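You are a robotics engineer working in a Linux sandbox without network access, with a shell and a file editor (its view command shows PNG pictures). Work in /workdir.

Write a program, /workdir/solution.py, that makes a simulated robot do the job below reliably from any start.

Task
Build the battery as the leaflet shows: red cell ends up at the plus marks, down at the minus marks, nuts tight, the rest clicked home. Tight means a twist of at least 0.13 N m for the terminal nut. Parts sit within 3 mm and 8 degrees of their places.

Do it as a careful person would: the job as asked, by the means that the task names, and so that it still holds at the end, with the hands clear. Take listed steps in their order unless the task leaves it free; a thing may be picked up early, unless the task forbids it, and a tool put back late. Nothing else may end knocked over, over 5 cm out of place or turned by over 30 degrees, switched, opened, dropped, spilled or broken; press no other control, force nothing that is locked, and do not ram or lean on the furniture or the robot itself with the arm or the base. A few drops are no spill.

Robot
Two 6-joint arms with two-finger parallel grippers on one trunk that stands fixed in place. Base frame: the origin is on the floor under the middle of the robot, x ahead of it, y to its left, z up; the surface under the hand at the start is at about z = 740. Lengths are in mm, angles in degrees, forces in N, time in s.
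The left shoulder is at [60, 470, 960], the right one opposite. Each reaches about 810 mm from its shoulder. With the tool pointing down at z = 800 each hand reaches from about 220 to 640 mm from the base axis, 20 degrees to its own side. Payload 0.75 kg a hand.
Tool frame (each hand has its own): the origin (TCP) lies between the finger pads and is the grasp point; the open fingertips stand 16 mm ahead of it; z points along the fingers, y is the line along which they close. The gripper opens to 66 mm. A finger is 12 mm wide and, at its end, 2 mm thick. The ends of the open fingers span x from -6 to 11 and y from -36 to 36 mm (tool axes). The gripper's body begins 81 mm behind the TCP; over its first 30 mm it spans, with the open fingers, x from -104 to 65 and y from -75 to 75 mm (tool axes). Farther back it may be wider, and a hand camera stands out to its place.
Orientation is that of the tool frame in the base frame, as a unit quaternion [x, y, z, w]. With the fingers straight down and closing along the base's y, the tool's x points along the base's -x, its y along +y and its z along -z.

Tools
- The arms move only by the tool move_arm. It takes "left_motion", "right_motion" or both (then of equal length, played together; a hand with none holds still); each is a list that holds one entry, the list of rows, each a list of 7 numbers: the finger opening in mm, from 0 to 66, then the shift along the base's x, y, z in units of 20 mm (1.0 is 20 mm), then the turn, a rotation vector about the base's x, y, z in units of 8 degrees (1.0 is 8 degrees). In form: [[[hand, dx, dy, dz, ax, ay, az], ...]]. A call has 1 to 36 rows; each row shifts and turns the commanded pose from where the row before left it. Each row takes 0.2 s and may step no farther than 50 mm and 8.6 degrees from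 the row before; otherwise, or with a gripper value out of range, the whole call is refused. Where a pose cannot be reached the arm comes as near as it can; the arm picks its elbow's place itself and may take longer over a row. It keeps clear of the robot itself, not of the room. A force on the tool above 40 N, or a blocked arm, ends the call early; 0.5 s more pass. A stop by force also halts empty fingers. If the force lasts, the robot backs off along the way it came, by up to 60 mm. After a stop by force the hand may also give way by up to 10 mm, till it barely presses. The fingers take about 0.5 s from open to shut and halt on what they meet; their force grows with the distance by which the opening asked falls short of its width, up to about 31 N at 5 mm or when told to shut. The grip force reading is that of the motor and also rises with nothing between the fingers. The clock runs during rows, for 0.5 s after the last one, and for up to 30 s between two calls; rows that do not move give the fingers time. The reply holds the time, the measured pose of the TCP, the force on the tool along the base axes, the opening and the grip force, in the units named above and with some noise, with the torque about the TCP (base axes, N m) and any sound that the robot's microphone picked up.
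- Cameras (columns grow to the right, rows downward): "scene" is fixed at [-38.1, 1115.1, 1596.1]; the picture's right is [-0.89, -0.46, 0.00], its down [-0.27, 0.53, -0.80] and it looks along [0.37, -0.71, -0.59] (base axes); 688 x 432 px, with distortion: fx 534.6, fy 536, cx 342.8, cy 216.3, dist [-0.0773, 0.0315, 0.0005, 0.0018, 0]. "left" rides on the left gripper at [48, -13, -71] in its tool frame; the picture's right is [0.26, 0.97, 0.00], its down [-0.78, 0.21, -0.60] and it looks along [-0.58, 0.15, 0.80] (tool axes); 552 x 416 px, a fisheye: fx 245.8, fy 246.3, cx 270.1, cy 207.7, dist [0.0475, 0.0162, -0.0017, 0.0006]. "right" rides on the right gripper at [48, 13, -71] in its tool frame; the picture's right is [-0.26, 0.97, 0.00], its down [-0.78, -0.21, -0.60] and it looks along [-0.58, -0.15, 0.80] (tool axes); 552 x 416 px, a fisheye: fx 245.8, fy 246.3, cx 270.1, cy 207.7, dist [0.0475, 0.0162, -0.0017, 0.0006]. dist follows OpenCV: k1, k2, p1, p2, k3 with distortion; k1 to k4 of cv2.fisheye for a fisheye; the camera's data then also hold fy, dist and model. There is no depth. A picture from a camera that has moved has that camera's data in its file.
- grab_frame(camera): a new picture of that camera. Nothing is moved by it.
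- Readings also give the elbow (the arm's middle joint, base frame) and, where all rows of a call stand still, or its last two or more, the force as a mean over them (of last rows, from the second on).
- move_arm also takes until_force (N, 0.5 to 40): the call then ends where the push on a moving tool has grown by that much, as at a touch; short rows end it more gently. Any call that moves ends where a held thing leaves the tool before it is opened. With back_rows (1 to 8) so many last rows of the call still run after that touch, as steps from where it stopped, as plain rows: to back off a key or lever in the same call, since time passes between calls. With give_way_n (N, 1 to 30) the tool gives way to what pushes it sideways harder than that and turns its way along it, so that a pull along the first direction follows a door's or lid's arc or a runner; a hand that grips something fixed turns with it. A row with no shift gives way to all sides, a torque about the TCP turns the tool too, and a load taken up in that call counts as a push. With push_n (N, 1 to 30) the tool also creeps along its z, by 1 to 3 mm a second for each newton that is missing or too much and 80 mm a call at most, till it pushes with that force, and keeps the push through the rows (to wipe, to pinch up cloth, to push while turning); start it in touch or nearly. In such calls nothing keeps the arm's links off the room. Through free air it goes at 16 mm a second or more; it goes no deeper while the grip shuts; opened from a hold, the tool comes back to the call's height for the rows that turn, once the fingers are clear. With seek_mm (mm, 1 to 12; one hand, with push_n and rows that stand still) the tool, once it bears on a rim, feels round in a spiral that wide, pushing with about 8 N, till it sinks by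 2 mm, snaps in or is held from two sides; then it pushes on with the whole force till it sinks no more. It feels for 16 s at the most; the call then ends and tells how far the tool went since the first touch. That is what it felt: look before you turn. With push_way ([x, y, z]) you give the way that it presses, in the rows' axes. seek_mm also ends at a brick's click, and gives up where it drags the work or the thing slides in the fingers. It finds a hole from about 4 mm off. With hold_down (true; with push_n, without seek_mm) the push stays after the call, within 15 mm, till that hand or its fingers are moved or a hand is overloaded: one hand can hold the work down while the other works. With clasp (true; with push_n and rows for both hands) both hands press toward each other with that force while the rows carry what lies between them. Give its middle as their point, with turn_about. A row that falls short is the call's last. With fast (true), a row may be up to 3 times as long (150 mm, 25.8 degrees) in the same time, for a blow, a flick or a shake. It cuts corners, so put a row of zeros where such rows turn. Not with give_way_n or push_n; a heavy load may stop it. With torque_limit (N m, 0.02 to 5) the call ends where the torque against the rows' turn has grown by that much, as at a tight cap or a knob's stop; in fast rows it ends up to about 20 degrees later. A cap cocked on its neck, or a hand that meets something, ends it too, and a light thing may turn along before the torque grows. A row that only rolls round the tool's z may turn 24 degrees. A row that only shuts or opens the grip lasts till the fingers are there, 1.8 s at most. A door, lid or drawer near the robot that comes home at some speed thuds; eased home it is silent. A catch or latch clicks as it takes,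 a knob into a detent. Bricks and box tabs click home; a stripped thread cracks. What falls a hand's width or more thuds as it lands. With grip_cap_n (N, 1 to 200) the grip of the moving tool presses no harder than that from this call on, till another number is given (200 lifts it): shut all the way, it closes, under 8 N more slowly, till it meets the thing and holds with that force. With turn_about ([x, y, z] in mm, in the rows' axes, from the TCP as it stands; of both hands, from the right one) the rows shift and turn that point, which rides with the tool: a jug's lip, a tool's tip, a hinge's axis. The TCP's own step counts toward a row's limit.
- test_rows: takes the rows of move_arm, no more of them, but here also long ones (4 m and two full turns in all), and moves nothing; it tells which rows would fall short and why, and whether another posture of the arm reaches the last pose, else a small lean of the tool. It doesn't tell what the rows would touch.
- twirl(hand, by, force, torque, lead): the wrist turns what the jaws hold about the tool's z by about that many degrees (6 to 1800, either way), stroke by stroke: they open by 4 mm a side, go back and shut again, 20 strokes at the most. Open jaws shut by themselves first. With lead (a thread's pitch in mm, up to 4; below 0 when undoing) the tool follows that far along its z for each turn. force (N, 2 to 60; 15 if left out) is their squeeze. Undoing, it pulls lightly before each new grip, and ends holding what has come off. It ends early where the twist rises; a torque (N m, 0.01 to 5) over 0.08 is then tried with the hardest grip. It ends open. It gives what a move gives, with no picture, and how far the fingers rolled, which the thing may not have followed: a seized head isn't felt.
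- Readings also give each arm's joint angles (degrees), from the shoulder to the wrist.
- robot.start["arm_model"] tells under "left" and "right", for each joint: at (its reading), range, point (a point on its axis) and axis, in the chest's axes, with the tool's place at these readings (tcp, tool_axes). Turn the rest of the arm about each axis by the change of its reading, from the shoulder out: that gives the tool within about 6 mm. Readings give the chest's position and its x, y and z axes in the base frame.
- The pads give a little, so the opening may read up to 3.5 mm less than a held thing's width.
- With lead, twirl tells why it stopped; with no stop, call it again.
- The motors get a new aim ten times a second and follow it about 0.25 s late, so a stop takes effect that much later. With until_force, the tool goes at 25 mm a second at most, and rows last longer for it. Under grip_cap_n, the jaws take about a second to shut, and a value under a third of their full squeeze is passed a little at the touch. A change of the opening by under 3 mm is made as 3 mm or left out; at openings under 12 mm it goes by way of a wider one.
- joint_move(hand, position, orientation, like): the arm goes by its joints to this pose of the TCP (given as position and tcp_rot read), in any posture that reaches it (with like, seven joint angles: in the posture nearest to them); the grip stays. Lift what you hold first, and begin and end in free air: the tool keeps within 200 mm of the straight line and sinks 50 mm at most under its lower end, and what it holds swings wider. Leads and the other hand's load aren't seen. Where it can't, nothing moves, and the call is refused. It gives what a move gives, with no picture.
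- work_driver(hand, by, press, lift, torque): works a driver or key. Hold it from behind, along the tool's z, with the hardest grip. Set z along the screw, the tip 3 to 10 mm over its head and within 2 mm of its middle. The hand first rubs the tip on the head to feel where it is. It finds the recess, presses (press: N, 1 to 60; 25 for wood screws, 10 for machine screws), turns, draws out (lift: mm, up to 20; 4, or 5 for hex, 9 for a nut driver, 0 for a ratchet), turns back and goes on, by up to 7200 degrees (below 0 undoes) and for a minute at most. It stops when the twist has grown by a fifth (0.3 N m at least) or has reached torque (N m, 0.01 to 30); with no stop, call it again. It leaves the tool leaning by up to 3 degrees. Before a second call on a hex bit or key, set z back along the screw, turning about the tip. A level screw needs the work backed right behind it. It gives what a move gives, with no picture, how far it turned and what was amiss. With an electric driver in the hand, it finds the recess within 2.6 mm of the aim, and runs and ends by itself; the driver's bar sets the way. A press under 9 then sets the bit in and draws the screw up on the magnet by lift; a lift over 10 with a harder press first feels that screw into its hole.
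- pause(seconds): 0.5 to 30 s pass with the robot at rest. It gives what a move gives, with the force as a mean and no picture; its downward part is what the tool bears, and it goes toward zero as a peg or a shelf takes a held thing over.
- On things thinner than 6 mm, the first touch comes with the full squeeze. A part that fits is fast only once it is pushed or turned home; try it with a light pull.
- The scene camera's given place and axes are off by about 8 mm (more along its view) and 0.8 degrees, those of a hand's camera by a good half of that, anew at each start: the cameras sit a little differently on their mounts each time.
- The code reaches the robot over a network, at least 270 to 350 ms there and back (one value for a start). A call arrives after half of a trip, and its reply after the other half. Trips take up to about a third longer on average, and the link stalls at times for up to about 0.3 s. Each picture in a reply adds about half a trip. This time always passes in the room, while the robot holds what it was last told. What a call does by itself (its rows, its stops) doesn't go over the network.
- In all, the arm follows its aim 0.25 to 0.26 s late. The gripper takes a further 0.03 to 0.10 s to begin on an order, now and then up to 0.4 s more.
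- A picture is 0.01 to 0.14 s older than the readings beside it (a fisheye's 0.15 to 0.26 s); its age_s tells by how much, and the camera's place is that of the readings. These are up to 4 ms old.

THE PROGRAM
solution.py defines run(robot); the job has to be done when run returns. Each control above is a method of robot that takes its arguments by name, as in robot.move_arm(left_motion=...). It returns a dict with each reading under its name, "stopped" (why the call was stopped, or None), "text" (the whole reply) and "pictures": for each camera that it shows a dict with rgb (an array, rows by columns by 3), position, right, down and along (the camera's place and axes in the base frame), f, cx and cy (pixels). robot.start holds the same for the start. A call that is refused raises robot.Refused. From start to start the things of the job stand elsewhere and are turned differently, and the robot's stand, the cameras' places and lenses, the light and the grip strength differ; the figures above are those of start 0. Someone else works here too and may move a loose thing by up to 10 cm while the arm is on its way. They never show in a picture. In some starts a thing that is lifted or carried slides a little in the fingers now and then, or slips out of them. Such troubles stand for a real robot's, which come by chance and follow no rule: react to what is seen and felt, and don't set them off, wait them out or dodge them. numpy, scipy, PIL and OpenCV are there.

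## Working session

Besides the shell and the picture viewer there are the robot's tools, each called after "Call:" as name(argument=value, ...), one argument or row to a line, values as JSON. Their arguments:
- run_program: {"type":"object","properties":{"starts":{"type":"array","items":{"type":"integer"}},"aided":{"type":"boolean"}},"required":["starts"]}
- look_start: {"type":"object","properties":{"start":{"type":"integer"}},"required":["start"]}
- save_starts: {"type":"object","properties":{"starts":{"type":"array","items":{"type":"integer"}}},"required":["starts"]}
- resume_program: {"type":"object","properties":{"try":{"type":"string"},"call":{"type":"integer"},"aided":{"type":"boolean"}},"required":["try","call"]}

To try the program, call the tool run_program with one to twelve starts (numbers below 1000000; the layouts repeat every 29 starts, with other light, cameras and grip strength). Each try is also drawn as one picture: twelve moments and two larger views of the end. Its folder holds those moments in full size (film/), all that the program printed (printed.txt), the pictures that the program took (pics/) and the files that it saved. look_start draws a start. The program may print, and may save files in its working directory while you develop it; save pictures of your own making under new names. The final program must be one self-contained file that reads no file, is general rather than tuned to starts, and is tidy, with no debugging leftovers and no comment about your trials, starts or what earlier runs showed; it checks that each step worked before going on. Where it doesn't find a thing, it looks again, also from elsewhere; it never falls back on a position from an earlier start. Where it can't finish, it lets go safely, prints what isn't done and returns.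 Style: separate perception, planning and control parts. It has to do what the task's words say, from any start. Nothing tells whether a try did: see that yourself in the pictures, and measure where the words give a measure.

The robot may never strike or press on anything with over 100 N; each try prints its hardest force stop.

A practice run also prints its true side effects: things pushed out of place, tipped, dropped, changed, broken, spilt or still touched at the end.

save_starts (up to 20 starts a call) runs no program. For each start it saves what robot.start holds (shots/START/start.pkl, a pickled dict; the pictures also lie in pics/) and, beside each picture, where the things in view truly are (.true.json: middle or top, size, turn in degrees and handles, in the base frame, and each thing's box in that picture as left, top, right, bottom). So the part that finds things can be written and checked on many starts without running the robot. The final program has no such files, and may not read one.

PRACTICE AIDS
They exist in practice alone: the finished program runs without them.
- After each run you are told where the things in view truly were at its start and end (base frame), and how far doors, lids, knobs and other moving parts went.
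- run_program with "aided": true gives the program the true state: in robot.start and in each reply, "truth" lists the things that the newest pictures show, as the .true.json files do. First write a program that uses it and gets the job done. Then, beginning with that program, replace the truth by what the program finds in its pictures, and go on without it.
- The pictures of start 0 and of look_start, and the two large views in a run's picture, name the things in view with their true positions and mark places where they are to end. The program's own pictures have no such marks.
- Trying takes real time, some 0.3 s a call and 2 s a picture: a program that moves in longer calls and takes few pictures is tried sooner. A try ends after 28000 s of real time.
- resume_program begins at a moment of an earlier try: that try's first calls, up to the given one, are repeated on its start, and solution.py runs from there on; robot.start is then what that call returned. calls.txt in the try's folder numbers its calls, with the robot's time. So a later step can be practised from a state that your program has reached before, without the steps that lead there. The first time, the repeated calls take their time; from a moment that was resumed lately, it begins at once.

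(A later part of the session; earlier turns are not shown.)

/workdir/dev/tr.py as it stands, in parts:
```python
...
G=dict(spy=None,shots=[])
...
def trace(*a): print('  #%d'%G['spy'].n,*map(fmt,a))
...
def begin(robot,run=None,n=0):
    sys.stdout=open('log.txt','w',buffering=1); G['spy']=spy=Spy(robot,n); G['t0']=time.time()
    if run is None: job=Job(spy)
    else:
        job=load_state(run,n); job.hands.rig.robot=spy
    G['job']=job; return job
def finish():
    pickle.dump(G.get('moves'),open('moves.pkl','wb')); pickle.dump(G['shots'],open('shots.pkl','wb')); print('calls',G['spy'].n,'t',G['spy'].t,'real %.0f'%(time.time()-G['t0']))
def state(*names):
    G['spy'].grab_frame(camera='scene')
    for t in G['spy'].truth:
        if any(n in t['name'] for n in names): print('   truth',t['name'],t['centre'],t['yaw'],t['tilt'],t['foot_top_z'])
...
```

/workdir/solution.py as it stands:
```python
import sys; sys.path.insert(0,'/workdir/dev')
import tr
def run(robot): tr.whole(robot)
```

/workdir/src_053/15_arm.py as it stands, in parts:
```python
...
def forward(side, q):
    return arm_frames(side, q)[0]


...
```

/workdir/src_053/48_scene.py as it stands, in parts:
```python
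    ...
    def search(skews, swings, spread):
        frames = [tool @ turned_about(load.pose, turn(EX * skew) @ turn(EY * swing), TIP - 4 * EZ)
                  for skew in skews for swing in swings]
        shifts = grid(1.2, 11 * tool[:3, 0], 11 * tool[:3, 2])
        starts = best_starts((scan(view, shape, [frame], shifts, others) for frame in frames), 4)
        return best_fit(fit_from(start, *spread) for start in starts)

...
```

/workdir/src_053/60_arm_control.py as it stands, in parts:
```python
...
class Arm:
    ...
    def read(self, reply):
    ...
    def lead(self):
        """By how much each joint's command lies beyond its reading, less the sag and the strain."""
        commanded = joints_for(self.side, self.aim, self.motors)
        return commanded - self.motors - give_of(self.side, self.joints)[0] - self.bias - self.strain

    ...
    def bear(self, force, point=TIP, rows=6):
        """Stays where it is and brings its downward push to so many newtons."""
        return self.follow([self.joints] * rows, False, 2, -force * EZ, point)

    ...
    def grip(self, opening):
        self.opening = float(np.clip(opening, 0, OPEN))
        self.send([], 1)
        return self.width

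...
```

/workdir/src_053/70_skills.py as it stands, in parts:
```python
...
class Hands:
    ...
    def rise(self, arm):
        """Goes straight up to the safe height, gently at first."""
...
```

```bash
cd /workdir; sed -n 636,662p runs/053_start120/log.txt | cut -c1-150; grep -h "heard" runs/0[345]*/log.txt | grep -o "heard: [a-z ,;]*" | sort | uniq -c;  grep -l "pop" runs/0*/log.txt
```

```text
  #1057 held cap s271 sup 0.94 34 [348.5 -91.3 814.9]  [-0.2 0.0 0.3 -0.1 0.7 0.0]
  #1057 aim housing s271 sup 0.85 178 [308.4 -23.4 787.5] err [5.4 0.6 1.5] tilt 0/0 yaw -0.3 [0.1 0.1 1.3 0.3 -0.2 0.4]
  #1057 place [-0.4 -1.6 21.0]
  #1061 held cap s272 sup 1.00 37 [351.9 -90.4 808.2]  [-0.0 0.1 -0.1 0.2 0.6 -0.1]
  #1061 aim housing s272 sup 0.81 161 [308.4 -23.7 787.1] err [5.4 0.3 1.1] tilt 0/0 yaw -0.1 [0.2 0.1 -0.4 0.2 0.1 0.2]
  #1061 place [0.2 1.7 14.8]
  #1064 held cap s273 sup 1.00 37 [349.8 -91.3 808.5]  [0.1 0.0 -0.1 0.0 0.2 -0.0]
  #1064 aim housing s273 sup 0.84 173 [308.0 -24.0 787.0] err [5.0 -0.0 1.0] tilt 0/0 yaw -0.2 [0.1 -0.5 -0.1 0.1 -0.0 -0.1]
  #1064 place [-0.3 0.1 15.1]
  #1065 lower 8.1 [-0.4 0.6 10.5] F [-0.3 1.1 1.8]
  #1066 lower 3.5 [-0.9 0.5 5.9] F [0.9 1.7 2.6]
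  #1067 lower -1.1 [-0.9 0.3 1.7] F [0.2 2.2 2.1]
  #1068 lower -1.5 [-0.8 0.2 0.7] F [-0.7 0.3 1.9]
  #1069 push 9 [-0.7 -0.1 -0.3] [-0.3 1.5 7.2]
   #1070 move_arm 2210.4 ['heard: snap']
  #1070 push 15 [-1.0 -0.2 -1.3] [1.7 3.4 12.0]
   #1071 move_arm 2212.0 ['heard: pop']
   #1072 move_arm 2213.2 ['heard: snap']
  #1074 housing right 0.90 239 [0.5 0.0 0.5 0.2 -0.1 -0.2] H [308.2 -23.4 -58.7] off [-1.5 -0.3 0.1 4.0 -0.7 1.1]
  #1074 seated cap s274 sup 1.00 49 [349.2 -91.8 792.8]  [0.0 -0.2 0.2 0.6 0.2 -0.1]
== checkpoint 1074 cap t=2216 real 3463
RESULT 17 clicks 5 cpu 72
calls 1075 t 2221.7 real 3465
      4 heard: pop
    192 heard: snap
      4 heard: thud
runs/048_start102/log.txt
runs/048_start110/log.txt
runs/048_start91/log.txt
runs/053_start120/log.txt
```

```bash
cd /workdir; for r in 048_start102 048_start110 048_start91; do grep -B5 -A8 "pop" runs/$r/log.txt | cut -c1-150; echo; done
```

```text
  #899 push 9 [0.3 -0.4 0.7] [-5.3 -3.0 7.7]
  #900 push 15 [0.3 -0.3 0.5] [-2.0 1.9 13.7]
  #901 push 20 [0.3 -0.3 0.4] [-1.1 2.8 19.2]
   #902 move_arm 1959.0 ['heard: snap']
  #902 push 25 [0.5 -0.7 -0.3] [-2.3 1.2 20.5]
   #903 move_arm 1960.7 ['heard: pop']
  #907 housing right 0.88 184 [1.1 2.3 -0.1 -0.1 -0.3 -0.4] H [318.7 -20.3 -43.6] off [1.1 0.2 -0.0 -2.3 -0.9 0.1]
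  #907 seated board s220 sup 0.99 78 [361.3 -60.1 788.1] err [-0.7 2.9 0.1] tilt 0/0 yaw 0.5 [-0.1 0.0 0.8 -0.1 -0.1 0.2]
== checkpoint 907 board t=1966 real 2094
  #910 look cap s221 sup 1.00 57 [350.7 -370.9 744.2]  
  #912 again cap s222 sup 1.00 57 [350.3 -370.0 745.3]  
  #912 pick 0.4 right 40 [0.0 0.0 -1.0]
  #914 hover cap s223 sup 1.00 57 [349.7 -370.5 747.3]  
  #919 grip 25.0 26 [-1.4 -1.3 -1.2 0.3 -0.4 -0.2]

  #937 push 15 [0.1 -1.6 1.4] [-0.3 -0.5 6.8]
  #938 push 20 [0.1 -1.5 1.2] [1.5 3.0 13.0]
  #939 push 25 [-0.0 -1.5 1.0] [2.8 4.5 16.9]
   #940 move_arm 1988.3 ['heard: snap']
  #940 push 30 [0.0 -1.3 -0.0] [2.4 2.8 19.4]
   #941 move_arm 1990.0 ['heard: pop']
  #945 housing right 0.80 237 [-0.5 0.7 0.8 0.8 0.3 -0.2] H [289.2 -26.8 -68.2] off [0.4 0.1 0.1 -1.4 0.7 -2.8]
  #945 seated board s227 sup 0.99 79 [311.0 -81.3 788.5] err [-3.0 -0.3 0.5] tilt 0/0 yaw -0.2 [0.1 0.1 1.0 -0.7 0.2 0.1]
== checkpoint 945 board t=1995 real 2100
  #948 look cap s228 sup 1.00 58 [552.7 -368.8 744.8]  
  #950 again cap s229 sup 1.00 58 [552.9 -368.1 744.9]  
  #950 pick 0.4 right 40 [0.0 -0.0 -1.0]
  #952 hover cap s230 sup 1.00 57 [551.6 -368.1 746.9]  
  #955 grip 24.9 26 [1.4 -0.6 2.4 0.0 0.0 -0.1]

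  #1008 push 9 [-0.0 -0.3 -0.1] [-1.8 -2.9 3.2]
  #1009 push 15 [-0.1 -0.1 -0.2] [2.2 3.9 10.7]
  #1010 push 20 [-0.0 -0.0 -0.3] [0.2 0.0 14.6]
   #1011 move_arm 2087.4 ['heard: snap']
  #1011 push 25 [-0.2 -0.3 -1.4] [2.4 2.6 17.3]
   #1012 move_arm 2089.0 ['heard: pop']
  #1016 housing right 0.76 183 [0.4 0.4 1.0 -0.6 -0.4 0.5] H [309.1 -16.6 -61.4] off [-1.5 -0.3 0.1 3.9 -0.8 1.2]
  #1016 seated board s252 sup 0.97 78 [337.2 -68.1 788.4] err [5.2 0.9 0.4] tilt 0/0 yaw -0.4 [0.1 -0.1 -0.0 0.4 0.7 -0.1]
== checkpoint 1016 board t=2093 real 2209
  #1019 look cap s253 sup 1.00 58 [489.0 -319.7 746.3]  
  #1021 again cap s254 sup 1.00 57 [489.1 -318.6 747.0]  
  #1021 pick 0.3 right 40 [-0.0 -0.0 -1.0]
  #1023 hover cap s255 sup 1.00 57 [489.1 -319.1 749.0]  
  #1028 grip 24.6 26 [1.1 -1.5 2.2 0.1 0.2 0.0]
```

```bash
cd /workdir; ls runs/048_start91/state_* | tail -4; cat > dev/x_pop.py <<'EOF'
from tr import *
import tr
def go(robot,run,n,call,mode):
    job=begin(robot,run,n); hands=job.hands; G['spy'].n=call
    try:
        mv=[m for m in pickle.load(open(f'/workdir/runs/{run}/moves.pkl','rb')) if m['n']==call][-1]
        arm=job.arms[mv['side']]; arm.read(robot.start); arm.bias=mv['bias']; arm.strain=mv['strain']; arm.aim=forward(arm.side,mv['cmd']); arm.adrift=False; arm.opening=0; arm.parked=False
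        T=arm.tool; trace('lead',arm.lead(),'strain',arm.strain,'F',arm.force,'w',arm.width,'tool z',T[:3,2],'y',T[:3,1]); state('board')
        for f in mode:
            if f<0: arm.grip(arm.width+8)
            else: arm.bear(f,rows=2)
            trace('bear',f,*gap(T,arm.tool),'F',arm.force,arm.moment*10,'lead',arm.lead()*10); state('board')
        hands.rise(arm); state('board')
    except Exception: traceback.print_exc(file=sys.stdout)
    finally: finish()
EOF
printf "import sys; sys.path.insert(0,'/workdir/dev')\nimport x_pop\ndef run(robot): x_pop.go(robot,'048_start91',$(ls runs/048_start91/state_* | sed 's/.*state_//;s/.pkl.gz//' | sort -n | tail -3 | head -1),1011,[20,15,12,9,6,3,0,-1])\n" > solution.py; cat solution.py
```

```text
runs/048_start91/state_808.pkl.gz
runs/048_start91/state_913.pkl.gz
runs/048_start91/state_943.pkl.gz
runs/048_start91/state_979.pkl.gz
import sys; sys.path.insert(0,'/workdir/dev')
import x_pop
def run(robot): x_pop.go(robot,'048_start91',979,1011,[20,15,12,9,6,3,0,-1])
```

Call:
resume_program(
  try="048_start91",
  call=1011,
  aided=true,
)

```text
start 91: the program ran to its end; ended at 2107 s after 19 calls; force stops 0; side effects: none; picture: runs/054_start91/film.png
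truly, at the start (base frame, mm): battery housing middle [587.0, 79.0, 786.0], turned -70.0 degrees; battery cell middle [579.0, 469.0, 775.0], turned -1.0 degrees; battery cell middle [296.0, 277.0, 775.0], turned -120.0 degrees; battery cell middle [344.0, 346.0, 775.0], turned -65.0 degrees; battery cell middle [282.0, 215.0, 775.0], turned -83.0 degrees; battery cell middle [578.0, 400.0, 775.0], turned -169.0 degrees; battery cell middle [496.0, 350.0, 779.0], turned -90.0 degrees; battery cell middle [496.0, 300.0, 779.0], turned -90.0 degrees; battery cell middle [498.0, 64.0, 775.0], turned 117.0 degrees; cell spacer middle [370.0, 160.0, 746.0], turned -179.0 degrees; copper contact disc middle [610.0, -333.0, 746.0], turned -80.0 degrees; copper contact disc middle [306.0, -309.0, 746.0], turned -91.0 degrees; terminal nut middle [414.0, -39.0, 747.0], turned 157.0 degrees; terminal nut middle [467.0, -73.0, 761.0], turned 111.0 degrees; battery cover middle [328.0, 26.0, 755.0], turned -124.0 degrees; balance board middle [534.0, -220.0, 762.0], turned -93.0 degrees
truly, at the end (base frame, mm): battery housing middle [303.0, -18.0, 786.0], turned -61.0 degrees; battery cell middle [269.0, 20.0, 779.0], turned 89.0 degrees; battery cell middle [279.0, 54.0, 779.0], turned 180.0 degrees; battery cell middle [305.0, 7.0, 779.0], turned -158.0 degrees; battery cell middle [282.0, -5.0, 779.0], turned -84.0 degrees; battery cell middle [317.0, -16.0, 779.0], turned 73.0 degrees; battery cell middle [256.0, 42.0, 779.0], turned 113.0 degrees; cell spacer middle [287.0, 14.0, 810.0], turned 119.0 degrees; copper contact disc middle [273.0, 37.0, 819.0], turned -120.0 degrees; terminal nut middle [274.0, 37.0, 832.0], turned 127.0 degrees; terminal nut middle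 [300.0, -11.0, 832.0], turned 136.0 degrees; battery cover middle [287.0, 14.0, 827.0], turned -61.0 degrees; balance board middle [331.0, -69.0, 788.0], turned -62.0 degrees; blade fuse middle [321.0, -50.0, 789.0], turned -61.0 degrees; socket cap middle [486.0, -319.0, 748.0], turned -150.0 degrees; fittings holder middle [511.0, -151.0, 750.0], turned -94.0 degrees
```

```bash
cd /workdir; cat runs/054_start91/log.txt | cut -c1-170
```

```text
  #1011 lead [0.0 0.7 -0.1 0.0 0.6 -0.2] strain [0.0 2.6 1.6 0.0 -0.2 0.0] F [2.2 2.1 17.7] w 6.8 tool z [0.0 -0.0 -1.0] y [-0.5 0.9 -0.0]
   truth balance board [331.0, -69.0, 787.0] -62.0 1 [766.0, 808.0]
  #1013 bear 20 [0.1 0.1 -0.0] [-0.1 0.1 0.0] F [-2.2 -4.4 12.4] [1.5 0.0 1.2] lead [0.5 5.4 1.2 0.3 -1.7 -1.5]
   truth balance board [331.0, -69.0, 787.0] -62.0 1 [766.0, 808.0]
  #1015 bear 15 [0.2 0.2 -0.1] [-0.3 0.2 0.0] F [-1.0 -1.2 10.4] [-2.1 2.2 0.3] lead [0.4 4.1 3.4 0.3 -3.5 -1.3]
   truth balance board [331.0, -69.0, 787.0] -62.0 1 [766.0, 808.0]
  #1017 bear 12 [0.2 0.3 -0.1] [-0.3 0.2 0.0] F [-0.6 -0.4 7.2] [0.1 0.8 0.3] lead [0.4 3.9 3.7 0.3 -1.1 -1.4]
   truth balance board [331.0, -69.0, 787.0] -62.0 1 [766.0, 808.0]
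  #1019 bear 9 [0.2 0.4 -0.2] [-0.2 0.1 0.0] F [1.0 1.9 6.1] [-1.1 2.3 0.1] lead [0.0 4.2 2.9 1.2 0.3 -2.2]
   truth balance board [331.0, -68.0, 787.0] -62.0 1 [766.0, 808.0]
  #1021 bear 6 [0.2 0.4 -0.1] [-0.2 0.1 0.0] F [-2.5 -3.1 0.1] [1.4 0.2 0.5] lead [0.0 4.3 2.9 1.2 0.1 -1.6]
   truth balance board [331.0, -68.0, 787.0] -62.0 1 [766.0, 808.0]
   #1023 move_arm 2099.8 ['heard: pop']
  #1023 bear 3 [0.3 0.4 -0.1] [-0.2 0.1 -0.1] F [0.2 -0.4 -2.1] [0.3 0.8 1.9] lead [0.1 4.1 3.1 1.1 0.0 -2.8]
   truth balance board [331.0, -69.0, 787.0] -62.0 1 [766.0, 808.0]
  #1025 bear 0 [0.5 0.5 1.2] [-0.2 0.1 -0.1] F [-0.2 -0.9 -2.2] [-0.8 -0.2 0.1] lead [0.4 5.0 4.3 1.0 -2.1 -1.2]
   truth balance board [331.0, -68.0, 788.0] -63.0 1 [767.0, 810.0]
  #1027 bear -1 [0.5 1.1 1.2] [-0.0 0.1 -0.2] F [0.5 0.3 -1.9] [-0.9 0.1 0.2] lead [0.6 5.2 4.2 -0.8 -0.5 -1.2]
   truth balance board [331.0, -69.0, 788.0] -62.0 0 [767.0, 809.0]
   truth balance board [331.0, -69.0, 788.0] -62.0 0 [767.0, 809.0]
calls 1030 t 2106.8 real 30
```

```bash
cd /workdir; cat > dev/t_cant.py <<'EOF'
import glob,re,numpy as np,collections
R=collections.Counter()
for d in sorted(glob.glob('/workdir/runs/0[3-9]*_start*')):
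    if int(d.split('/')[-1][:3])<36: continue
    try: L=open(d+'/log.txt').read().split('\n')
    except: continue
    kind=None
    for i,l in enumerate(L):
        m=re.search(r'(hover|offered) (\w+)',l)
        if m: kind=m.group(2)
        m=re.search(r' grip ([\d.]+) ([\d.]+) \[(.*)\]',l)
        if m:
            o=np.array(m.group(3).split(),float); c=5*round(abs(o[3])/5)
            if c or 'missed' in L[i+1]: R[kind,float(m.group(2)),c,'missed' in L[i+1]]+=1
for k in sorted(R): print(k,R[k])
EOF
python dev/t_cant.py; grep -n "clicked" src/*.py; grep -h "push [0-9]* \[" runs/053_*/log.txt | awk '{gsub(/[][]/,"");print $3, $9-$3}' | sort -n | awk '{a[$1]=a[$1]" "int($2)} END{for(k in a) print k":"a[k]}'
```

```text
('cap', 15.0, 15, False) 2
('cap', 26.0, 10, False) 2
('cover', 55.0, 5, False) 13
('cover', 55.0, 10, False) 18
('cover', 55.0, 15, False) 4
('cover', 55.0, 15, True) 6
('fuse', 29.0, 5, False) 1
('housing', 55.0, 5, False) 4
('housing', 55.0, 10, False) 4
('spacer', 55.0, 5, False) 8
('spacer', 55.0, 10, False) 1
('spacer', 55.0, 10, True) 7
src/60_arm_control.py:192:        self.robot, self.reply, self.clicked = robot, robot.start, False
src/60_arm_control.py:200:        self.clicked |= bool(re.search(r"heard:.*(click|snap)", self.reply["text"]))
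src/70_skills.py:350:            if not (self.rig.clicked or arm.adrift):
src/75_fitting.py:120:        if self.hands.rig.clicked:
src/75_fitting.py:138:            if (seat.kind is not COVER or self.hands.rig.clicked) and self.is_caught():
src/75_fitting.py:152:            if self.hands.rig.clicked or self.place()[2] < -3.5 or norm(self.place()[:2] - start) > 3:
src/80_job.py:24:        self.set_in, self.tight, self.hands.rig.clicked, self.used_spots = False, False, False, []
src/80_job.py:233:        if self.tight or hands.rig.clicked:
src/80_job.py:280:            return self.hands.rig.clicked
9: 0 -1 -2 -2 -2 -3 -3 -4 -4 -5 -5 -5 -6 0 0 0 1 1 1 1 2 2 2 2 2 2 2 2 3 3 3 3 4 4 4 4 4 4 4 4 5 5 5 6 6 6 6
15: 0 0 -1 -2 -3 -3 -4 -5 -5 -5 -6 -7 -7 -7 0 0 0 0 0 0 1 1 1 1 1 1 1 1 1 2 2 2 2 2 2 3 3 3 4 4
20: 0 0 0 -1 -1 -1 -2 -4 -4 -6 -6 -7 -8 -9 -9 -9 0 1 1
25: -1 -10 -10 -11 -11 -5 -8 -9 -9 2
30: 0 -12 -13 -13 -13 -2 -9
```

```bash
cd /workdir; ls; wc -l src/*.py; cat src/60_arm_control.py
```

```text
dev
final.py
pics
runs
shots
solution.py
src
src_036
src_044
src_053
start0
tmp
    15 src/00_head.py
   156 src/10_geometry.py
    93 src/15_arm.py
   395 src/20_vision.py
    72 src/25_hand.py
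   196 src/30_parts.py
    55 src/40_calibration.py
   101 src/45_survey.py
   197 src/48_scene.py
   358 src/50_planning.py
   127 src/55_layout.py
   205 src/60_arm_control.py
   358 src/70_skills.py
   163 src/75_fitting.py
   100 src/77_screwing.py
   311 src/80_job.py
  2902 total
# ======================================================================================
# CONTROL 1: the arms
# ======================================================================================

ROW_SHIFT, ROW_TURN, MOST_ROWS = 20.0, 8.0, 36
JOINT_STIFFNESS = np.array([0.75, 4.6, 4.0, 1.4, 0.65, 0.18])  # N m a degree

Load = collections.namedtuple("Load", "kind pose width")


def give_of(side, q):
    """How far each joint's command lies from its reading at rest (sag), and the friction around that."""
    load = max(0.0, (norm(arm_frames(side, q)[1][3, :2] - SHOULDER[side][:2]) - 110) / 285)
    return np.array([0, -load, -0.38, 0, -0.1, 0]), np.array([0.24, 0.2 + 0.34 * load, 0.36, 0.12, 0.1, 0.16])


def strain_for(side, q, force, point):
    """How far each joint's command must lie beyond the joint for a point of the tool to exert a force."""
    tool, points, axes = arm_frames(side, q)
    return np.cross(axes, carry(tool, point) - points) @ force / 1000 / JOINT_STIFFNESS


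class Trouble(Exception):
    """A step did not work."""


class Arm:
    """One arm. Poses given to it and taken from it are true ones: the motors' offsets are allowed for.

    Each joint rests short of its command by its sag and, against the way it last went, by its friction.
    The commanded pose (aim) is adrift after a call that was stopped or that moved the hand by itself.
    """

    def __init__(self, rig, side):
        self.rig, self.side = rig, side
        self.mount, self.mat = nominal_mount(side), None
        self.offsets, self.bias, self.strain = np.zeros(6), np.zeros(6), np.zeros(6)
        self.opening, self.load, self.parked, self.adrift = OPEN, None, False, True
        self.read(rig.reply)
        self.aim = self.reading

    def read(self, reply):
        def value(name):
            return np.array(reply[f"{self.side}_{name}"], float)

        self.reading = pose(value("position"), Rotation.from_quat(value("tcp_rot")).as_matrix())
        flip = -SIGN[self.side]
        self.told = value("joint angles")
        told = self.told[[0, 1, 3, 4, 5, 6]] * [flip, 1, 1, flip, 1, flip]
        solved = joints_for(self.side, self.reading, told)
        self.motors = told if np.abs(solved - told).max() > 1.5 else solved
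        self.width = float(value("grip_width"))
        self.force = value("mean force" if f"{self.side}_mean force" in reply else "force")
        self.moment = value("moment")

    @property
    def joints(self):
        return self.motors + self.offsets

    @property
    def tool(self):
        return forward(self.side, self.joints)

    @property
    def outline(self):
        """Points of the hand and its load, in the tool's frame."""
        points = hand_points(round(self.width))
        return np.vstack([points, carry(self.load.pose, self.load.kind.corners)]) if self.load else points

    @property
    def hold(self):
        return Hold(inverse(self.load.pose), self.load.width + 1, 0)

    def load_solids(self):
        return placed(self.load.kind.solids, self.tool @ self.load.pose) if self.load else []

    def lead(self):
        """By how much each joint's command lies beyond its reading, less the sag and the strain."""
        commanded = joints_for(self.side, self.aim, self.motors)
        return commanded - self.motors - give_of(self.side, self.joints)[0] - self.bias - self.strain

    def commands(self, path, exact, strain):
        """Commanded poses that make the joints follow a path in spite of sag and friction.

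        The motors ignore a very short last step, so an exact path ends with a swing of the
        command that stays within the shoulder's friction.
        """
        last, aims = self.joints, []
        way = np.clip(self.lead() / give_of(self.side, last)[1], -1, 1)
        for q, extra in zip(path, np.linspace(self.strain, strain, len(path) + 1)[1:]):
            moving = np.abs(q - last) > 0.05
            way, last = np.where(moving, np.sign(q - last), way), np.where(moving, q, last)
            sag, friction = give_of(self.side, q)
            aims.append(q - self.offsets + sag + self.bias + way * friction + extra)
        if exact:
            aims.insert(-1, aims[-1] - np.eye(6)[1] * math.copysign(2 * friction[1], way[1]))
            aims.insert(-2, aims[-1])
        return [forward(self.side, q) for q in aims]

    def rows(self, poses, still):
        """Rows through these poses. The robot rounds each shift to 0.1 mm, so they are rounded beforehand."""
        rows, last = [], self.aim
        for frame in poses:
            shift, spin = gap(last, frame)
            count = max(1, math.ceil(norm(shift) / 49), math.ceil(norm(spin) / 8.5))
            steps = np.diff(np.round(np.linspace(last[:3, 3], frame[:3, 3], count + 1), 1), axis=0)
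            rows += [[self.opening, *(step / ROW_SHIFT), *(spin / count / ROW_TURN)] for step in steps]
            last = frame
        return np.array(rows + [[self.opening] + [0] * 6] * still, float)

    def lose_aim(self):
        self.aim, self.strain, self.adrift = self.reading, np.zeros(6), True

    def send(self, poses, still=0, **options):
        """Plays the commanded poses; tells whether they all ran."""
        rows = self.rows(poses, still)
        calls = math.ceil(len(rows) / MOST_ROWS)
        for part in np.array_split(rows, calls):
            reply = self.rig.call("move_arm", **{f"{self.side}_motion": [part.tolist()]}, **options)
            if reply["stopped"] or "out of reach" in reply["text"]:
                self.lose_aim()
                return False
        self.aim = poses[-1] if poses else self.aim
        return True

    def follow(self, path, free=True, still=0, force=(0, 0, 0), point=TIP, **options):
        """Goes along a joint path, by its end exerting a force. In free air it learns from where it comes to rest."""
        strain = strain_for(self.side, path[-1], np.array(force, float), point)
        aims = self.commands(path, free, strain)
        self.strain, self.parked = strain, False
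        done = self.send(aims, still, **options)
        if done and free and not self.adrift:
            lead, friction = self.lead(), give_of(self.side, self.joints)[1]
            self.bias = np.clip(self.bias + lead - np.clip(lead, -friction, friction), -1, 1)
        return done

    def line_to(self, target, step=30.0):
        return straight_path(self.side, self.joints, target, step)

    def bear(self, force, point=TIP, rows=6):
        """Stays where it is and brings its downward push to so many newtons."""
        return self.follow([self.joints] * rows, False, 2, -force * EZ, point)

    def settle(self, target, within=0.7, point=TIP, way=-EZ, tries=3):
        """Goes straight to a pose in free air, and puts a point of the tool exactly on its line along way."""
        across = np.eye(3) - 0.8 * np.outer(way, way)
        for _ in range(tries):
            tool = self.tool
            off, spin = carry(target, point) - carry(tool, point), gap(tool, target)[1]
            if norm(across @ off) < within and norm(spin) < 0.3 + within:
                break
            if not self.follow(self.line_to(target, 20)):
                raise Trouble(f"the {self.side} hand was stopped")

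    def grip(self, opening):
        self.opening = float(np.clip(opening, 0, OPEN))
        self.send([], 1)
        return self.width

    def look(self, blinds=True):
        picture = self.rig.robot.grab_frame(camera=self.side)["pictures"][self.side]
        mat = mat_colour(picture["rgb"])
        if mat is not None:
            self.mat = mat if self.mat is None else 0.7 * self.mat + 0.3 * mat
        tool = self.tool
        return View(picture, tool @ self.mount, MAT_COLOUR if self.mat is None else self.mat,
                    placed(finger_solids(self.width), tool) if blinds else (), self.side, self.motors)

    def sync(self):
        """Makes the commanded pose a known one again; the hand must be in free air."""
        frame = within_reach(self.side, forward(self.side, self.motors + give_of(self.side, self.joints)[0]))
        self.rig.call("joint_move", hand=self.side, position=frame[:3, 3].tolist(),
                      orientation=Rotation.from_matrix(frame[:3, :3]).as_quat().tolist(), like=self.told.tolist())
        self.aim, self.adrift = frame, False

    def find_camera(self):
        shots = []
        for opening in (22, 45, OPEN):
            self.opening = opening
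            self.send([], 3)
            shots.append((self.look(), self.width))
        mount = find_mount(self.side, shots)
        if mount is not None:
            self.mount = mount
        return mount is not None


class Rig:
    """The robot with its two arms, its last reply and whether a part has been heard to click home."""

    def __init__(self, robot):
        self.robot, self.reply, self.clicked = robot, robot.start, False
        self.arms = {side: Arm(self, side) for side in SIDES}

    def call(self, name, **arguments):
        try:
            self.reply = getattr(self.robot, name)(**arguments)
        except self.robot.Refused as refusal:
            raise Trouble(f"the robot refused: {refusal}") from refusal
        self.clicked |= bool(re.search(r"heard:.*(click|snap)", self.reply["text"]))
        for arm in self.arms.values():
            arm.read(self.reply)
        return self.reply
```

```bash
cd /workdir; cat src/75_fitting.py; cat src/80_job.py
```

```text
# ======================================================================================
# CONTROL 3: fitting a held part into its seat
# ======================================================================================

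SEARCH = np.array([(0, 0), (0, 0), (1.2, 0), (-1.2, 0), (0, 1.2), (0, -1.2), (0, 0)])
PUSHES, PRESSES = (9, 15, 20, 25, 30), (15, 20, 25, 30, 35)


class Fitting:
    """Brings the load of one arm into a seat.

    The fuse's glossy sides mirror the deck, so close to it the fuse is measured only after it has missed its slot.
    """

    def __init__(self, hands, seat, stance):
        self.hands, self.scene, self.seat, self.stance = hands, hands.scene, seat, stance
        self.arm, self.housing = hands.arms[stance.side], hands.scene.housing
        self.goal = inverse(self.housing) @ shifted(stance.tool @ self.arm.load.pose, -seat.release * EZ)
        low = seat.kind.corners[np.argmin(seat.kind.corners @ self.goal[2, :3])]
        self.foot = np.array([0, 0, low[2]])
        self.unseen, self.load_trusted = 0, seat.kind is FUSE
        self.top = STUD_TOP + 2 if seat.kind is CELL else seat.travel + 10

    def tool_at(self, height, aside=(0, 0)):
        """The tool's pose with the part so high above its seat."""
        return self.housing @ pose([*aside, height]) @ self.goal @ inverse(self.arm.load.pose)

    def foot_in_hand(self):
        return carry(self.arm.load.pose, self.foot)

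    def place(self):
        """Where the part's foot is now, from its seat, along the housing's axes."""
        foot = carry(inverse(self.housing) @ self.arm.tool @ self.arm.load.pose, self.foot)
        return foot - carry(self.goal, self.foot)

    def best_sight(self):
        """A pose near the seat, at the safe height, from which the load hides little of the housing."""
        arm, options = self.arm, []
        above = raised(arm.side, self.tool_at(self.seat.travel + 20), arm.outline)
        view = copy.copy(self.scene.table.glances[-1].view)
        for shift in grid(60, 60 * EX, 60 * EY):
            tool = within_reach(arm.side, shifted(above, shift))
            view.eye = tool @ arm.mount
            view.blinds = placed(finger_solids(arm.width) + placed(arm.load.kind.solids, arm.load.pose), tool)
            count = len(visible_edges(view, self.scene.assembly_shape, self.housing))
            cost = 0.5 * norm(shift) - min(count, 200) + 1.5 * max(TRUNK_FRONT + 90 - tool[0, 3], 0)
            options.append(Stance(cost, arm.side, None, tool, None))
        return cheapest(options).tool

    def approach(self):
        self.hands.travel(self.arm, self.best_sight())
        view = self.hands.look(self.arm)
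        self.hands.feel_load(self.arm, view)
        housing = self.hands.see_housing(self.arm, view)
        if housing is None or norm(gap(housing, self.housing)[0]) > 12:
            raise Trouble("the housing is no longer where it was")
        self.housing = housing
        self.hands.travel(self.arm, self.tool_at(self.top))

    def measure(self):
        """Finds the part and the housing in one picture."""
        view = self.arm.look()
        seen = self.load_trusted or self.hands.feel_load(self.arm, view, placed(HOUSING.solids[:1], self.housing))
        fit = self.scene.follow_housing(view, self.housing, self.arm.load_solids())
        trace_fit("aim", HOUSING, fit, view, None, offset_of(fit.pose, self.housing))
        if fit.good(0.45, 25):
            self.housing = fit.pose
        elif fit.expected > 60:
            raise Trouble("the housing is no longer where it was")
        trace("place", self.place())
        swing = angle_between(self.tool_at(0)[:3, 2], self.stance.tool[:3, 2])
        self.unseen = 0 if seen else self.unseen + 1
        if swing > min(12, self.seat.most_lean + 2) or self.unseen > 2:
            raise Trouble(f"the {self.seat.name} has swung in the fingers")

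    def aim(self, height, within, aside=(0, 0)):
        """Lines the part up at a height above its seat."""
        arm = self.arm
        for _ in range(3):
            self.measure()
            target = self.tool_at(height, aside)
            if norm(self.place()[:2] - aside) < within and norm(gap(target, arm.tool)[1]) < 0.5 + within:
                break
            arm.settle(target, within, self.foot_in_hand())
            self.hands.check_load(arm)

    def lower(self, depth, aside=(0, 0), patience=3):
        """Lowers the part stage by stage until it is at a height or stalls; returns its height then.

        It is only pressed if it stalls where it should go on.
        """
        arm, stalls = self.arm, 0
        while stalls < patience and self.place()[2] > depth + 1.5:
            height = self.place()[2]
            goal = max(height - (3 if stalls else 7 if patience > 1 else 12), depth - 1.5)
            arm.follow(arm.line_to(self.tool_at(goal, aside), 5), False, 0, -3.5 * stalls * EZ, self.foot_in_hand())
            self.hands.check_load(arm)
            trace("lower", goal, self.place(), "F", arm.force)
            stalls = stalls + 1 if self.place()[2] > height - min(0.4 * (height - goal), 4) else 0
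            on_rim = stalls and self.place()[2] > self.seat.travel - 3
            if on_rim and (norm(self.place()[:2]) > 2 or stalls > 1 and self.seat.kind is BOARD):
                break
        self.scene.calibration.loosen(1.5)
        return self.place()[2]

    def back_up(self, height):
        self.hands.move(self.arm, self.arm.line_to(self.tool_at(height + 4 * self.arm.adrift), 5))
        if self.arm.adrift:
            self.arm.sync()

    def seek(self):
        """Lets the robot feel round for the mouth, with the part bearing lightly on its rim."""
        self.arm.send([], 2, push_n=4, seek_mm=3, push_way=[0, 0, -1])
        self.arm.lose_aim()
        trace("sought", self.place(), self.hands.rig.reply["stopped"])
        self.hands.check_load(self.arm)

    def is_caught(self):
        """Whether the part is heard or seen to be in its seat's mouth."""
        if self.hands.rig.clicked:
            return True
        self.measure()
        aside, height = norm(self.place()[:2]), self.place()[2]
        return height + 0.8 * aside * (self.seat.kind is NUT) < self.seat.caught

    def insert(self):
        """Gets the part into its seat's mouth and down as far as it goes freely, feeling round if it catches."""
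        seat = self.seat
        for aside in SEARCH:
            if self.place()[2] > seat.travel + 20:
                self.aim(self.top, 2.0)
                if self.lower(seat.travel + 7, patience=1) > seat.travel + 12:
                    self.back_up(self.top)
                    continue
            self.aim(seat.travel + 4, 0.8, aside)
            if self.lower(seat.release, aside) < min(seat.caught, seat.release + 3):
                return
            if (seat.kind is not COVER or self.hands.rig.clicked) and self.is_caught():
                return
            if seat.kind in (BOARD, FUSE, COVER) and norm(self.place()[:2]) < 3.5:
                self.seek()
                if self.is_caught():
                    return
            self.back_up(seat.travel + 6)
            self.load_trusted = False
        raise Trouble(f"the {seat.name} does not go into its seat")

    def push(self):
        """Pushes the part in ever harder, until it clicks or slides in the fingers."""
        start = self.place()[:2]
        for force in PUSHES:
            if self.hands.rig.clicked or self.place()[2] < -3.5 or norm(self.place()[:2] - start) > 3:
                break
            done = self.arm.bear(force, self.foot_in_hand(), 3)
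            trace("push", force, self.place(), self.arm.force)
            if not done:
                break

    def let_go(self):
        self.arm.bear(0, self.foot_in_hand(), 2)
        self.hands.let_go(self.arm, self.arm.load.width + 8)


# ======================================================================================
# CONTROL 5: the job, step by step
# ======================================================================================

MOST_TRIES = 10


class Job:
    def __init__(self, robot):
        self.hands = Hands(robot)
        self.scene, self.arms = self.hands.scene, self.hands.arms
        self.surveys, self.used_spots = 0, []
        self.set_in, self.tight = False, False

    def build(self):
        self.insist(self.get_ready)
        self.insist(self.place_housing)
        checkpoint("placed")
        for seat in SEATS:
            self.build_in(seat)
            checkpoint(seat.name)

    def build_in(self, seat):
        self.set_in, self.tight, self.hands.rig.clicked, self.used_spots = False, False, False, []
        self.insist(self.complete, seat)
        self.scene.fitted.append(seat)

    def insist(self, step, *arguments):
        """Tries a step until it works, each time with the hands up and a true picture of the table."""
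        for _ in range(MOST_TRIES):
            try:
                for arm in self.arms.values():
                    self.hands.check_load(arm)
                    self.hands.rise(arm)
                    if not arm.parked:
                        arm.sync()
                    if arm.load:
                        self.hands.check_hold(arm)
                if self.surveys and not self.hands.table_known:
                    self.survey()
                return step(*arguments)
            except (Trouble, ValueError) as trouble:
                print(f"Once more: {trouble}.")
                trace_trouble(trouble)
        raise Trouble("a step failed again and again")

    def stand_back(self):
        """Puts down what the hands hold and takes them clear."""
        for arm in sorted(self.arms.values(), key=lambda arm: arm.parked):
            for put_away in (self.set_aside, self.set_aside, self.hands.put_down_anywhere):
                with contextlib.suppress(Trouble, ValueError):
                    self.hands.rise(arm)
                    if arm.load:
                        put_away(arm)
                    self.hands.park(arm)

    # ---- finding things

    def get_ready(self):
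        for arm in (self.arms["right"], self.arms["left"]):
            self.hands.park(arm)
            if not any(arm.find_camera() for _ in range(3)):
                print(f"The {arm.side} fingers do not show clearly; the camera's given place is used.")
        self.survey()
        self.calibrate(3)
        checkpoint("ready")

    def survey(self):
        """Maps the table anew, each time from other angles, and makes sure of the housing."""
        hands, twist = self.hands, (0, 70, -70)[self.surveys % 3]
        self.surveys += 1
        self.scene.table, self.scene.laid = Table(), []
        for arm in self.arms.values():
            hands.survey(arm, twist)
        if not hands.housing_known or not hands.calibrate(hands.nearest_arm(self.scene.housing[:3, 3]), 2):
            self.find_housing()
        hands.table_known = True

    def calibrate(self, count):
        for arm in sorted(self.arms.values(), key=lambda arm: arm.parked):
            self.hands.calibrate(arm, count)

    def find_housing(self):
        hands = self.hands
        for _, spot in self.scene.table.candidates(HOUSING)[:4]:
            arm = hands.nearest_arm(spot)
            view = hands.look_at(arm, spot, distance=220)
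            fit = find_part(view, HOUSING, spot, 45)
            trace_fit("look", HOUSING, fit, view)
            if fit.good(0.5, 60):
                self.scene.calibration.put_housing(fit.pose)
                hands.learn_from(arm, fit)
                hands.housing_known = True
                return
        raise Trouble("the housing was not found")

    def spots_of(self, kind):
        """The places where parts of a kind seem to lie loose, with their votes."""
        housing = footprint(self.scene.housing, 5)
        return [(votes, at) for votes, at in self.scene.table.candidates(kind) if housing.distance(at[None])[0] > 0]

    def loose_parts(self):
        """The likeliest places of the parts that are still to be fitted."""
        parts = []
        for kind in LOOSE_KINDS:
            wanted = sum(seat.kind is kind for seat in SEATS if seat not in self.scene.fitted)
            parts += [(kind, at) for votes, at in self.spots_of(kind)[:wanted + 1] if votes > 1.5]
        return parts

    # ---- step 1: the housing goes where both arms can work on it

    def place_housing(self):
        hands, scene = self.hands, self.scene
        for arm in self.arms.values():
            if arm.load:
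                self.set_aside(arm)
                self.calibrate(1)
        for _ in range(6):
            loose = self.loose_parts()
            sides = {kind: "left" if at[1] > 0 else "right" for kind, at in reversed(loose) if kind is not CELL}
            room = Room(scene.table, scene.laid_solids(), [footprint(scene.housing, 0)], hands.failed)
            plan = FloorPlan(room, [(at, kind.radius + 22) for kind, at in loose if kind is not BOARD])
            sites = building_sites(plan, loose, sides)
            trace("here", reach_cost(scene.housing, sides), "sites", len(sites), [(round(c), f[:2, 3], round(heading(f[:3, 0])), [k.name for k, _ in w]) for c, f, w in sites[:2]])
            if not sites or reach_cost(scene.housing, sides) < sites[0].cost + MOVE_COST:
                return
            self.move_housing(sites, room)

    def move_housing(self, sites, room):
        """Takes the housing to one of the sites, or first clears that site."""
        hands, scene = self.hands, self.scene
        stance = plan_pick(HOUSING, scene.housing, room, lambda side, hold: best_site(side, hold, sites, room).cost)
        if stance.cost == math.inf:
            hands.table_known = False
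            raise Trouble("the housing cannot be taken where it is")
        site = best_site(stance.side, stance.hold, sites, room)
        trace("stance", stance.cost, stance.side, stance.hold.width, stance.tool[:3, 2], "to", site.cost, site.frame[:2, 3], heading(site.frame[:3, 0]))
        for kind, at in site.in_way:
            self.clear_away(kind, at, site.frame)
        if not site.in_way:
            arm, hands.housing_known = self.arms[stance.side], False
            hands.take(HOUSING, Fit(scene.housing, VIEW_SPREAD), stance)
            site = best_site(arm.side, arm.hold, [site for site in sites if not site.in_way], room)
            if site.cost == math.inf:
                raise Trouble("the housing has swung in the fingers")
            hands.put_down(arm, site.frame @ inverse(arm.load.pose))
            self.calibrate(2)

    def clear_away(self, kind, spot, site):
        arm = self.pick(kind, spot, lambda side, hold: put_down_cost(kind, hold))
        if arm:
            self.set_aside(arm, avoid=[footprint(site, 30)])

    # ---- getting a part into the right hand

    def pick(self, kind, spot, onward):
        """Takes the part that lies at a spot; returns the arm that has it, or None."""
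        hands = self.hands
        for _ in range(4):
            fit = hands.locate(kind, spot)
            if fit is None:
                self.scene.table.forget(kind, spot, 0)
                return None
            frame = levelled(kind, fit)
            hands.forget(kind, frame, blobs=False)
            room = hands.room(placed(kind.solids, frame))
            stance = plan_pick(kind, frame, room, onward)
            trace("pick", stance.cost, stance.side, stance.opening, stance.tool[:3, 2] if stance.side else "")
            if stance.cost < math.inf:
                hands.take(kind, fit, stance)
                return self.arms[stance.side]
            push = plan_push(kind, frame, room)
            trace("push", push.cost, push.side, *((carry(push.tools[0], TIP), push.tools[0][:3, 2], carry(push.tools[-1], TIP), push.frames[-1][:3, 3], heading(push.frames[-1][:3, 0])) if push.side else ()))
            if push.cost == math.inf:
                return None
            hands.push(kind, fit, push)
            spot = carry(push.frames[-1], kind.middle)
        return None

    def set_aside(self, arm, next_holds=(), avoid=()):
        """Puts the load on a free spot."""
        hands, kind = self.hands, arm.load.kind
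        room = hands.room()
        plan = FloorPlan(room, avoid=[footprint(self.scene.housing, 25)] * hands.housing_known + list(avoid))
        stance = plan_put_down(arm.side, kind, arm.hold, room, plan, self.used_spots, next_holds)
        trace("aside", stance.cost, stance.tool)
        if stance.cost == math.inf:
            hands.table_known = False
            raise Trouble(f"there is no room to put the {kind.name} down")
        self.used_spots.append(carry(stance.tool @ arm.load.pose, kind.middle))
        hands.put_down(arm, stance.tool)

    def fetch(self, seat, ways):
        """Takes a part for a seat from the table or, if it has fallen there, from the housing."""
        kind = seat.kind
        spots = [carry(frame, kind.middle) for other, frame in reversed(self.scene.laid) if other is kind]
        spots += [at for _, at in self.spots_of(kind)[:6]]
        arm = next(filter(None, (self.pick(kind, spot, ways.cost) for spot in spots)), None) or self.take_back(seat)
        if arm is None:
            self.hands.table_known = False
            raise Trouble(f"no {kind.name} was found within reach")
        return arm

    def bring(self, seat):
        """Gets a part into a hand that can fit it; returns that hand's stance at the seat."""
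        for _ in range(5):
            ways = Ways(seat, self.scene.housing, self.hands.room(), len(self.used_spots))
            arm = self.hands.holder() or self.fetch(seat, ways)
            direct = ways.direct(arm.side, arm.hold)
            if direct.cost < PASS_COST:
                return direct
            passing = ways.passing(arm.side, arm.hold)
            aside = ways.aside(arm.hold)
            trace("ways", direct.cost, passing.cost, aside)
            if direct.cost < min(passing.cost, aside):
                return direct
            if passing.cost < aside:
                self.hands.pass_over(arm, passing)
            else:
                self.set_aside(arm, ways.next_holds(arm.side))
        raise Trouble(f"the {seat.name} cannot be brought to its seat")

    # ---- the other steps: a part goes into its seat

    def complete(self, seat):
        """Fits a part, or goes on where the last try ended, and checks that it sits right."""
        hands = self.hands
        if hands.holder() or not self.set_in:
            arm = self.fit(seat)
        else:
            arm = hands.nearest_arm(carry(self.scene.housing, seat.pose[:3, 3]))
        height = hands.inspect(arm, seat)
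        if self.tight or hands.rig.clicked:
            return
        if height is None or not self.drive_home(seat, height):
            self.set_in = height is not None
            if not self.take_back(seat) and not self.set_in:
                hands.table_known = False
            raise Trouble(f"the {seat.name} did not go home")

    def fit(self, seat):
        """Brings a part, sets it in and, while it is still in the hand, fastens it."""
        fitting = Fitting(self.hands, seat, self.bring(seat))
        fitting.approach()
        fitting.insert()
        self.set_in = True
        if seat.kind is NUT:
            self.screw(seat, fitting.arm, fitting.housing)
        else:
            try:
                if seat.clicks:
                    fitting.push()
            finally:
                fitting.let_go()
        self.hands.rise(fitting.arm)
        return fitting.arm

    def screw(self, seat, arm, housing):
        Screwing(self.hands, seat, arm, housing).run()
        self.tight = True

    def screw_again(self, seat):
        hands = self.hands
        stance = cheapest(ends[0] for ends in Ways(seat, self.scene.housing, hands.room()).ends.values())
        if stance.cost == math.inf:
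            raise Trouble("the nut is out of reach")
        arm = self.arms[stance.side]
        hands.travel(arm, shifted(stance.tool, HOVER * EZ), NUT_OPENING)
        housing = hands.see_housing(arm, arm.look())
        self.screw(seat, arm, self.scene.housing if housing is None else housing)
        hands.rise(arm)

    def drive_home(self, seat, height):
        """Screws or presses a part down that stands so high above its seat; tells whether it is home then."""
        if seat.kind is NUT:
            self.screw_again(seat)
            return self.tight
        if seat.clicks:
            self.hands.press(seat, height, PRESSES)
            return self.hands.rig.clicked
        if height > SEATED:
            height = self.hands.inspect(self.hands.press(seat, height, PUSHES[:1]), seat)
        return height is not None and height <= SEATED

    def take_back(self, seat):
        """Takes a part that is not home off the housing again; returns the arm that has it, or None."""
        hands, kind = self.hands, seat.kind
        fit = hands.locate_askew(seat)
        if fit is None:
            return None
        if kind is NUT and norm(gap(self.scene.housing @ seat.pose, fit.pose)[0][:2]) < 5:
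            self.set_in = True
            return None
        frame, ways = levelled(kind, fit), Ways(seat, self.scene.housing, hands.room())
        stance = plan_pick(kind, frame, hands.room(placed(kind.solids, frame)), ways.cost)
        trace("take back", stance.cost, stance.side)
        if stance.cost == math.inf:
            return None
        hands.take(kind, fit, stance)
        return self.arms[stance.side]


def run(robot):
    job = Job(robot)
    try:
        job.build()
    except Exception as trouble:  # whatever it is, the hands still have to let go safely
        print(f"Giving up: {trouble}.")
    job.stand_back()
    left = [seat.name for seat in SEATS if seat not in job.scene.fitted]
    print("Not done: " + ", ".join(left) + "." if left else "The battery is built.")
```

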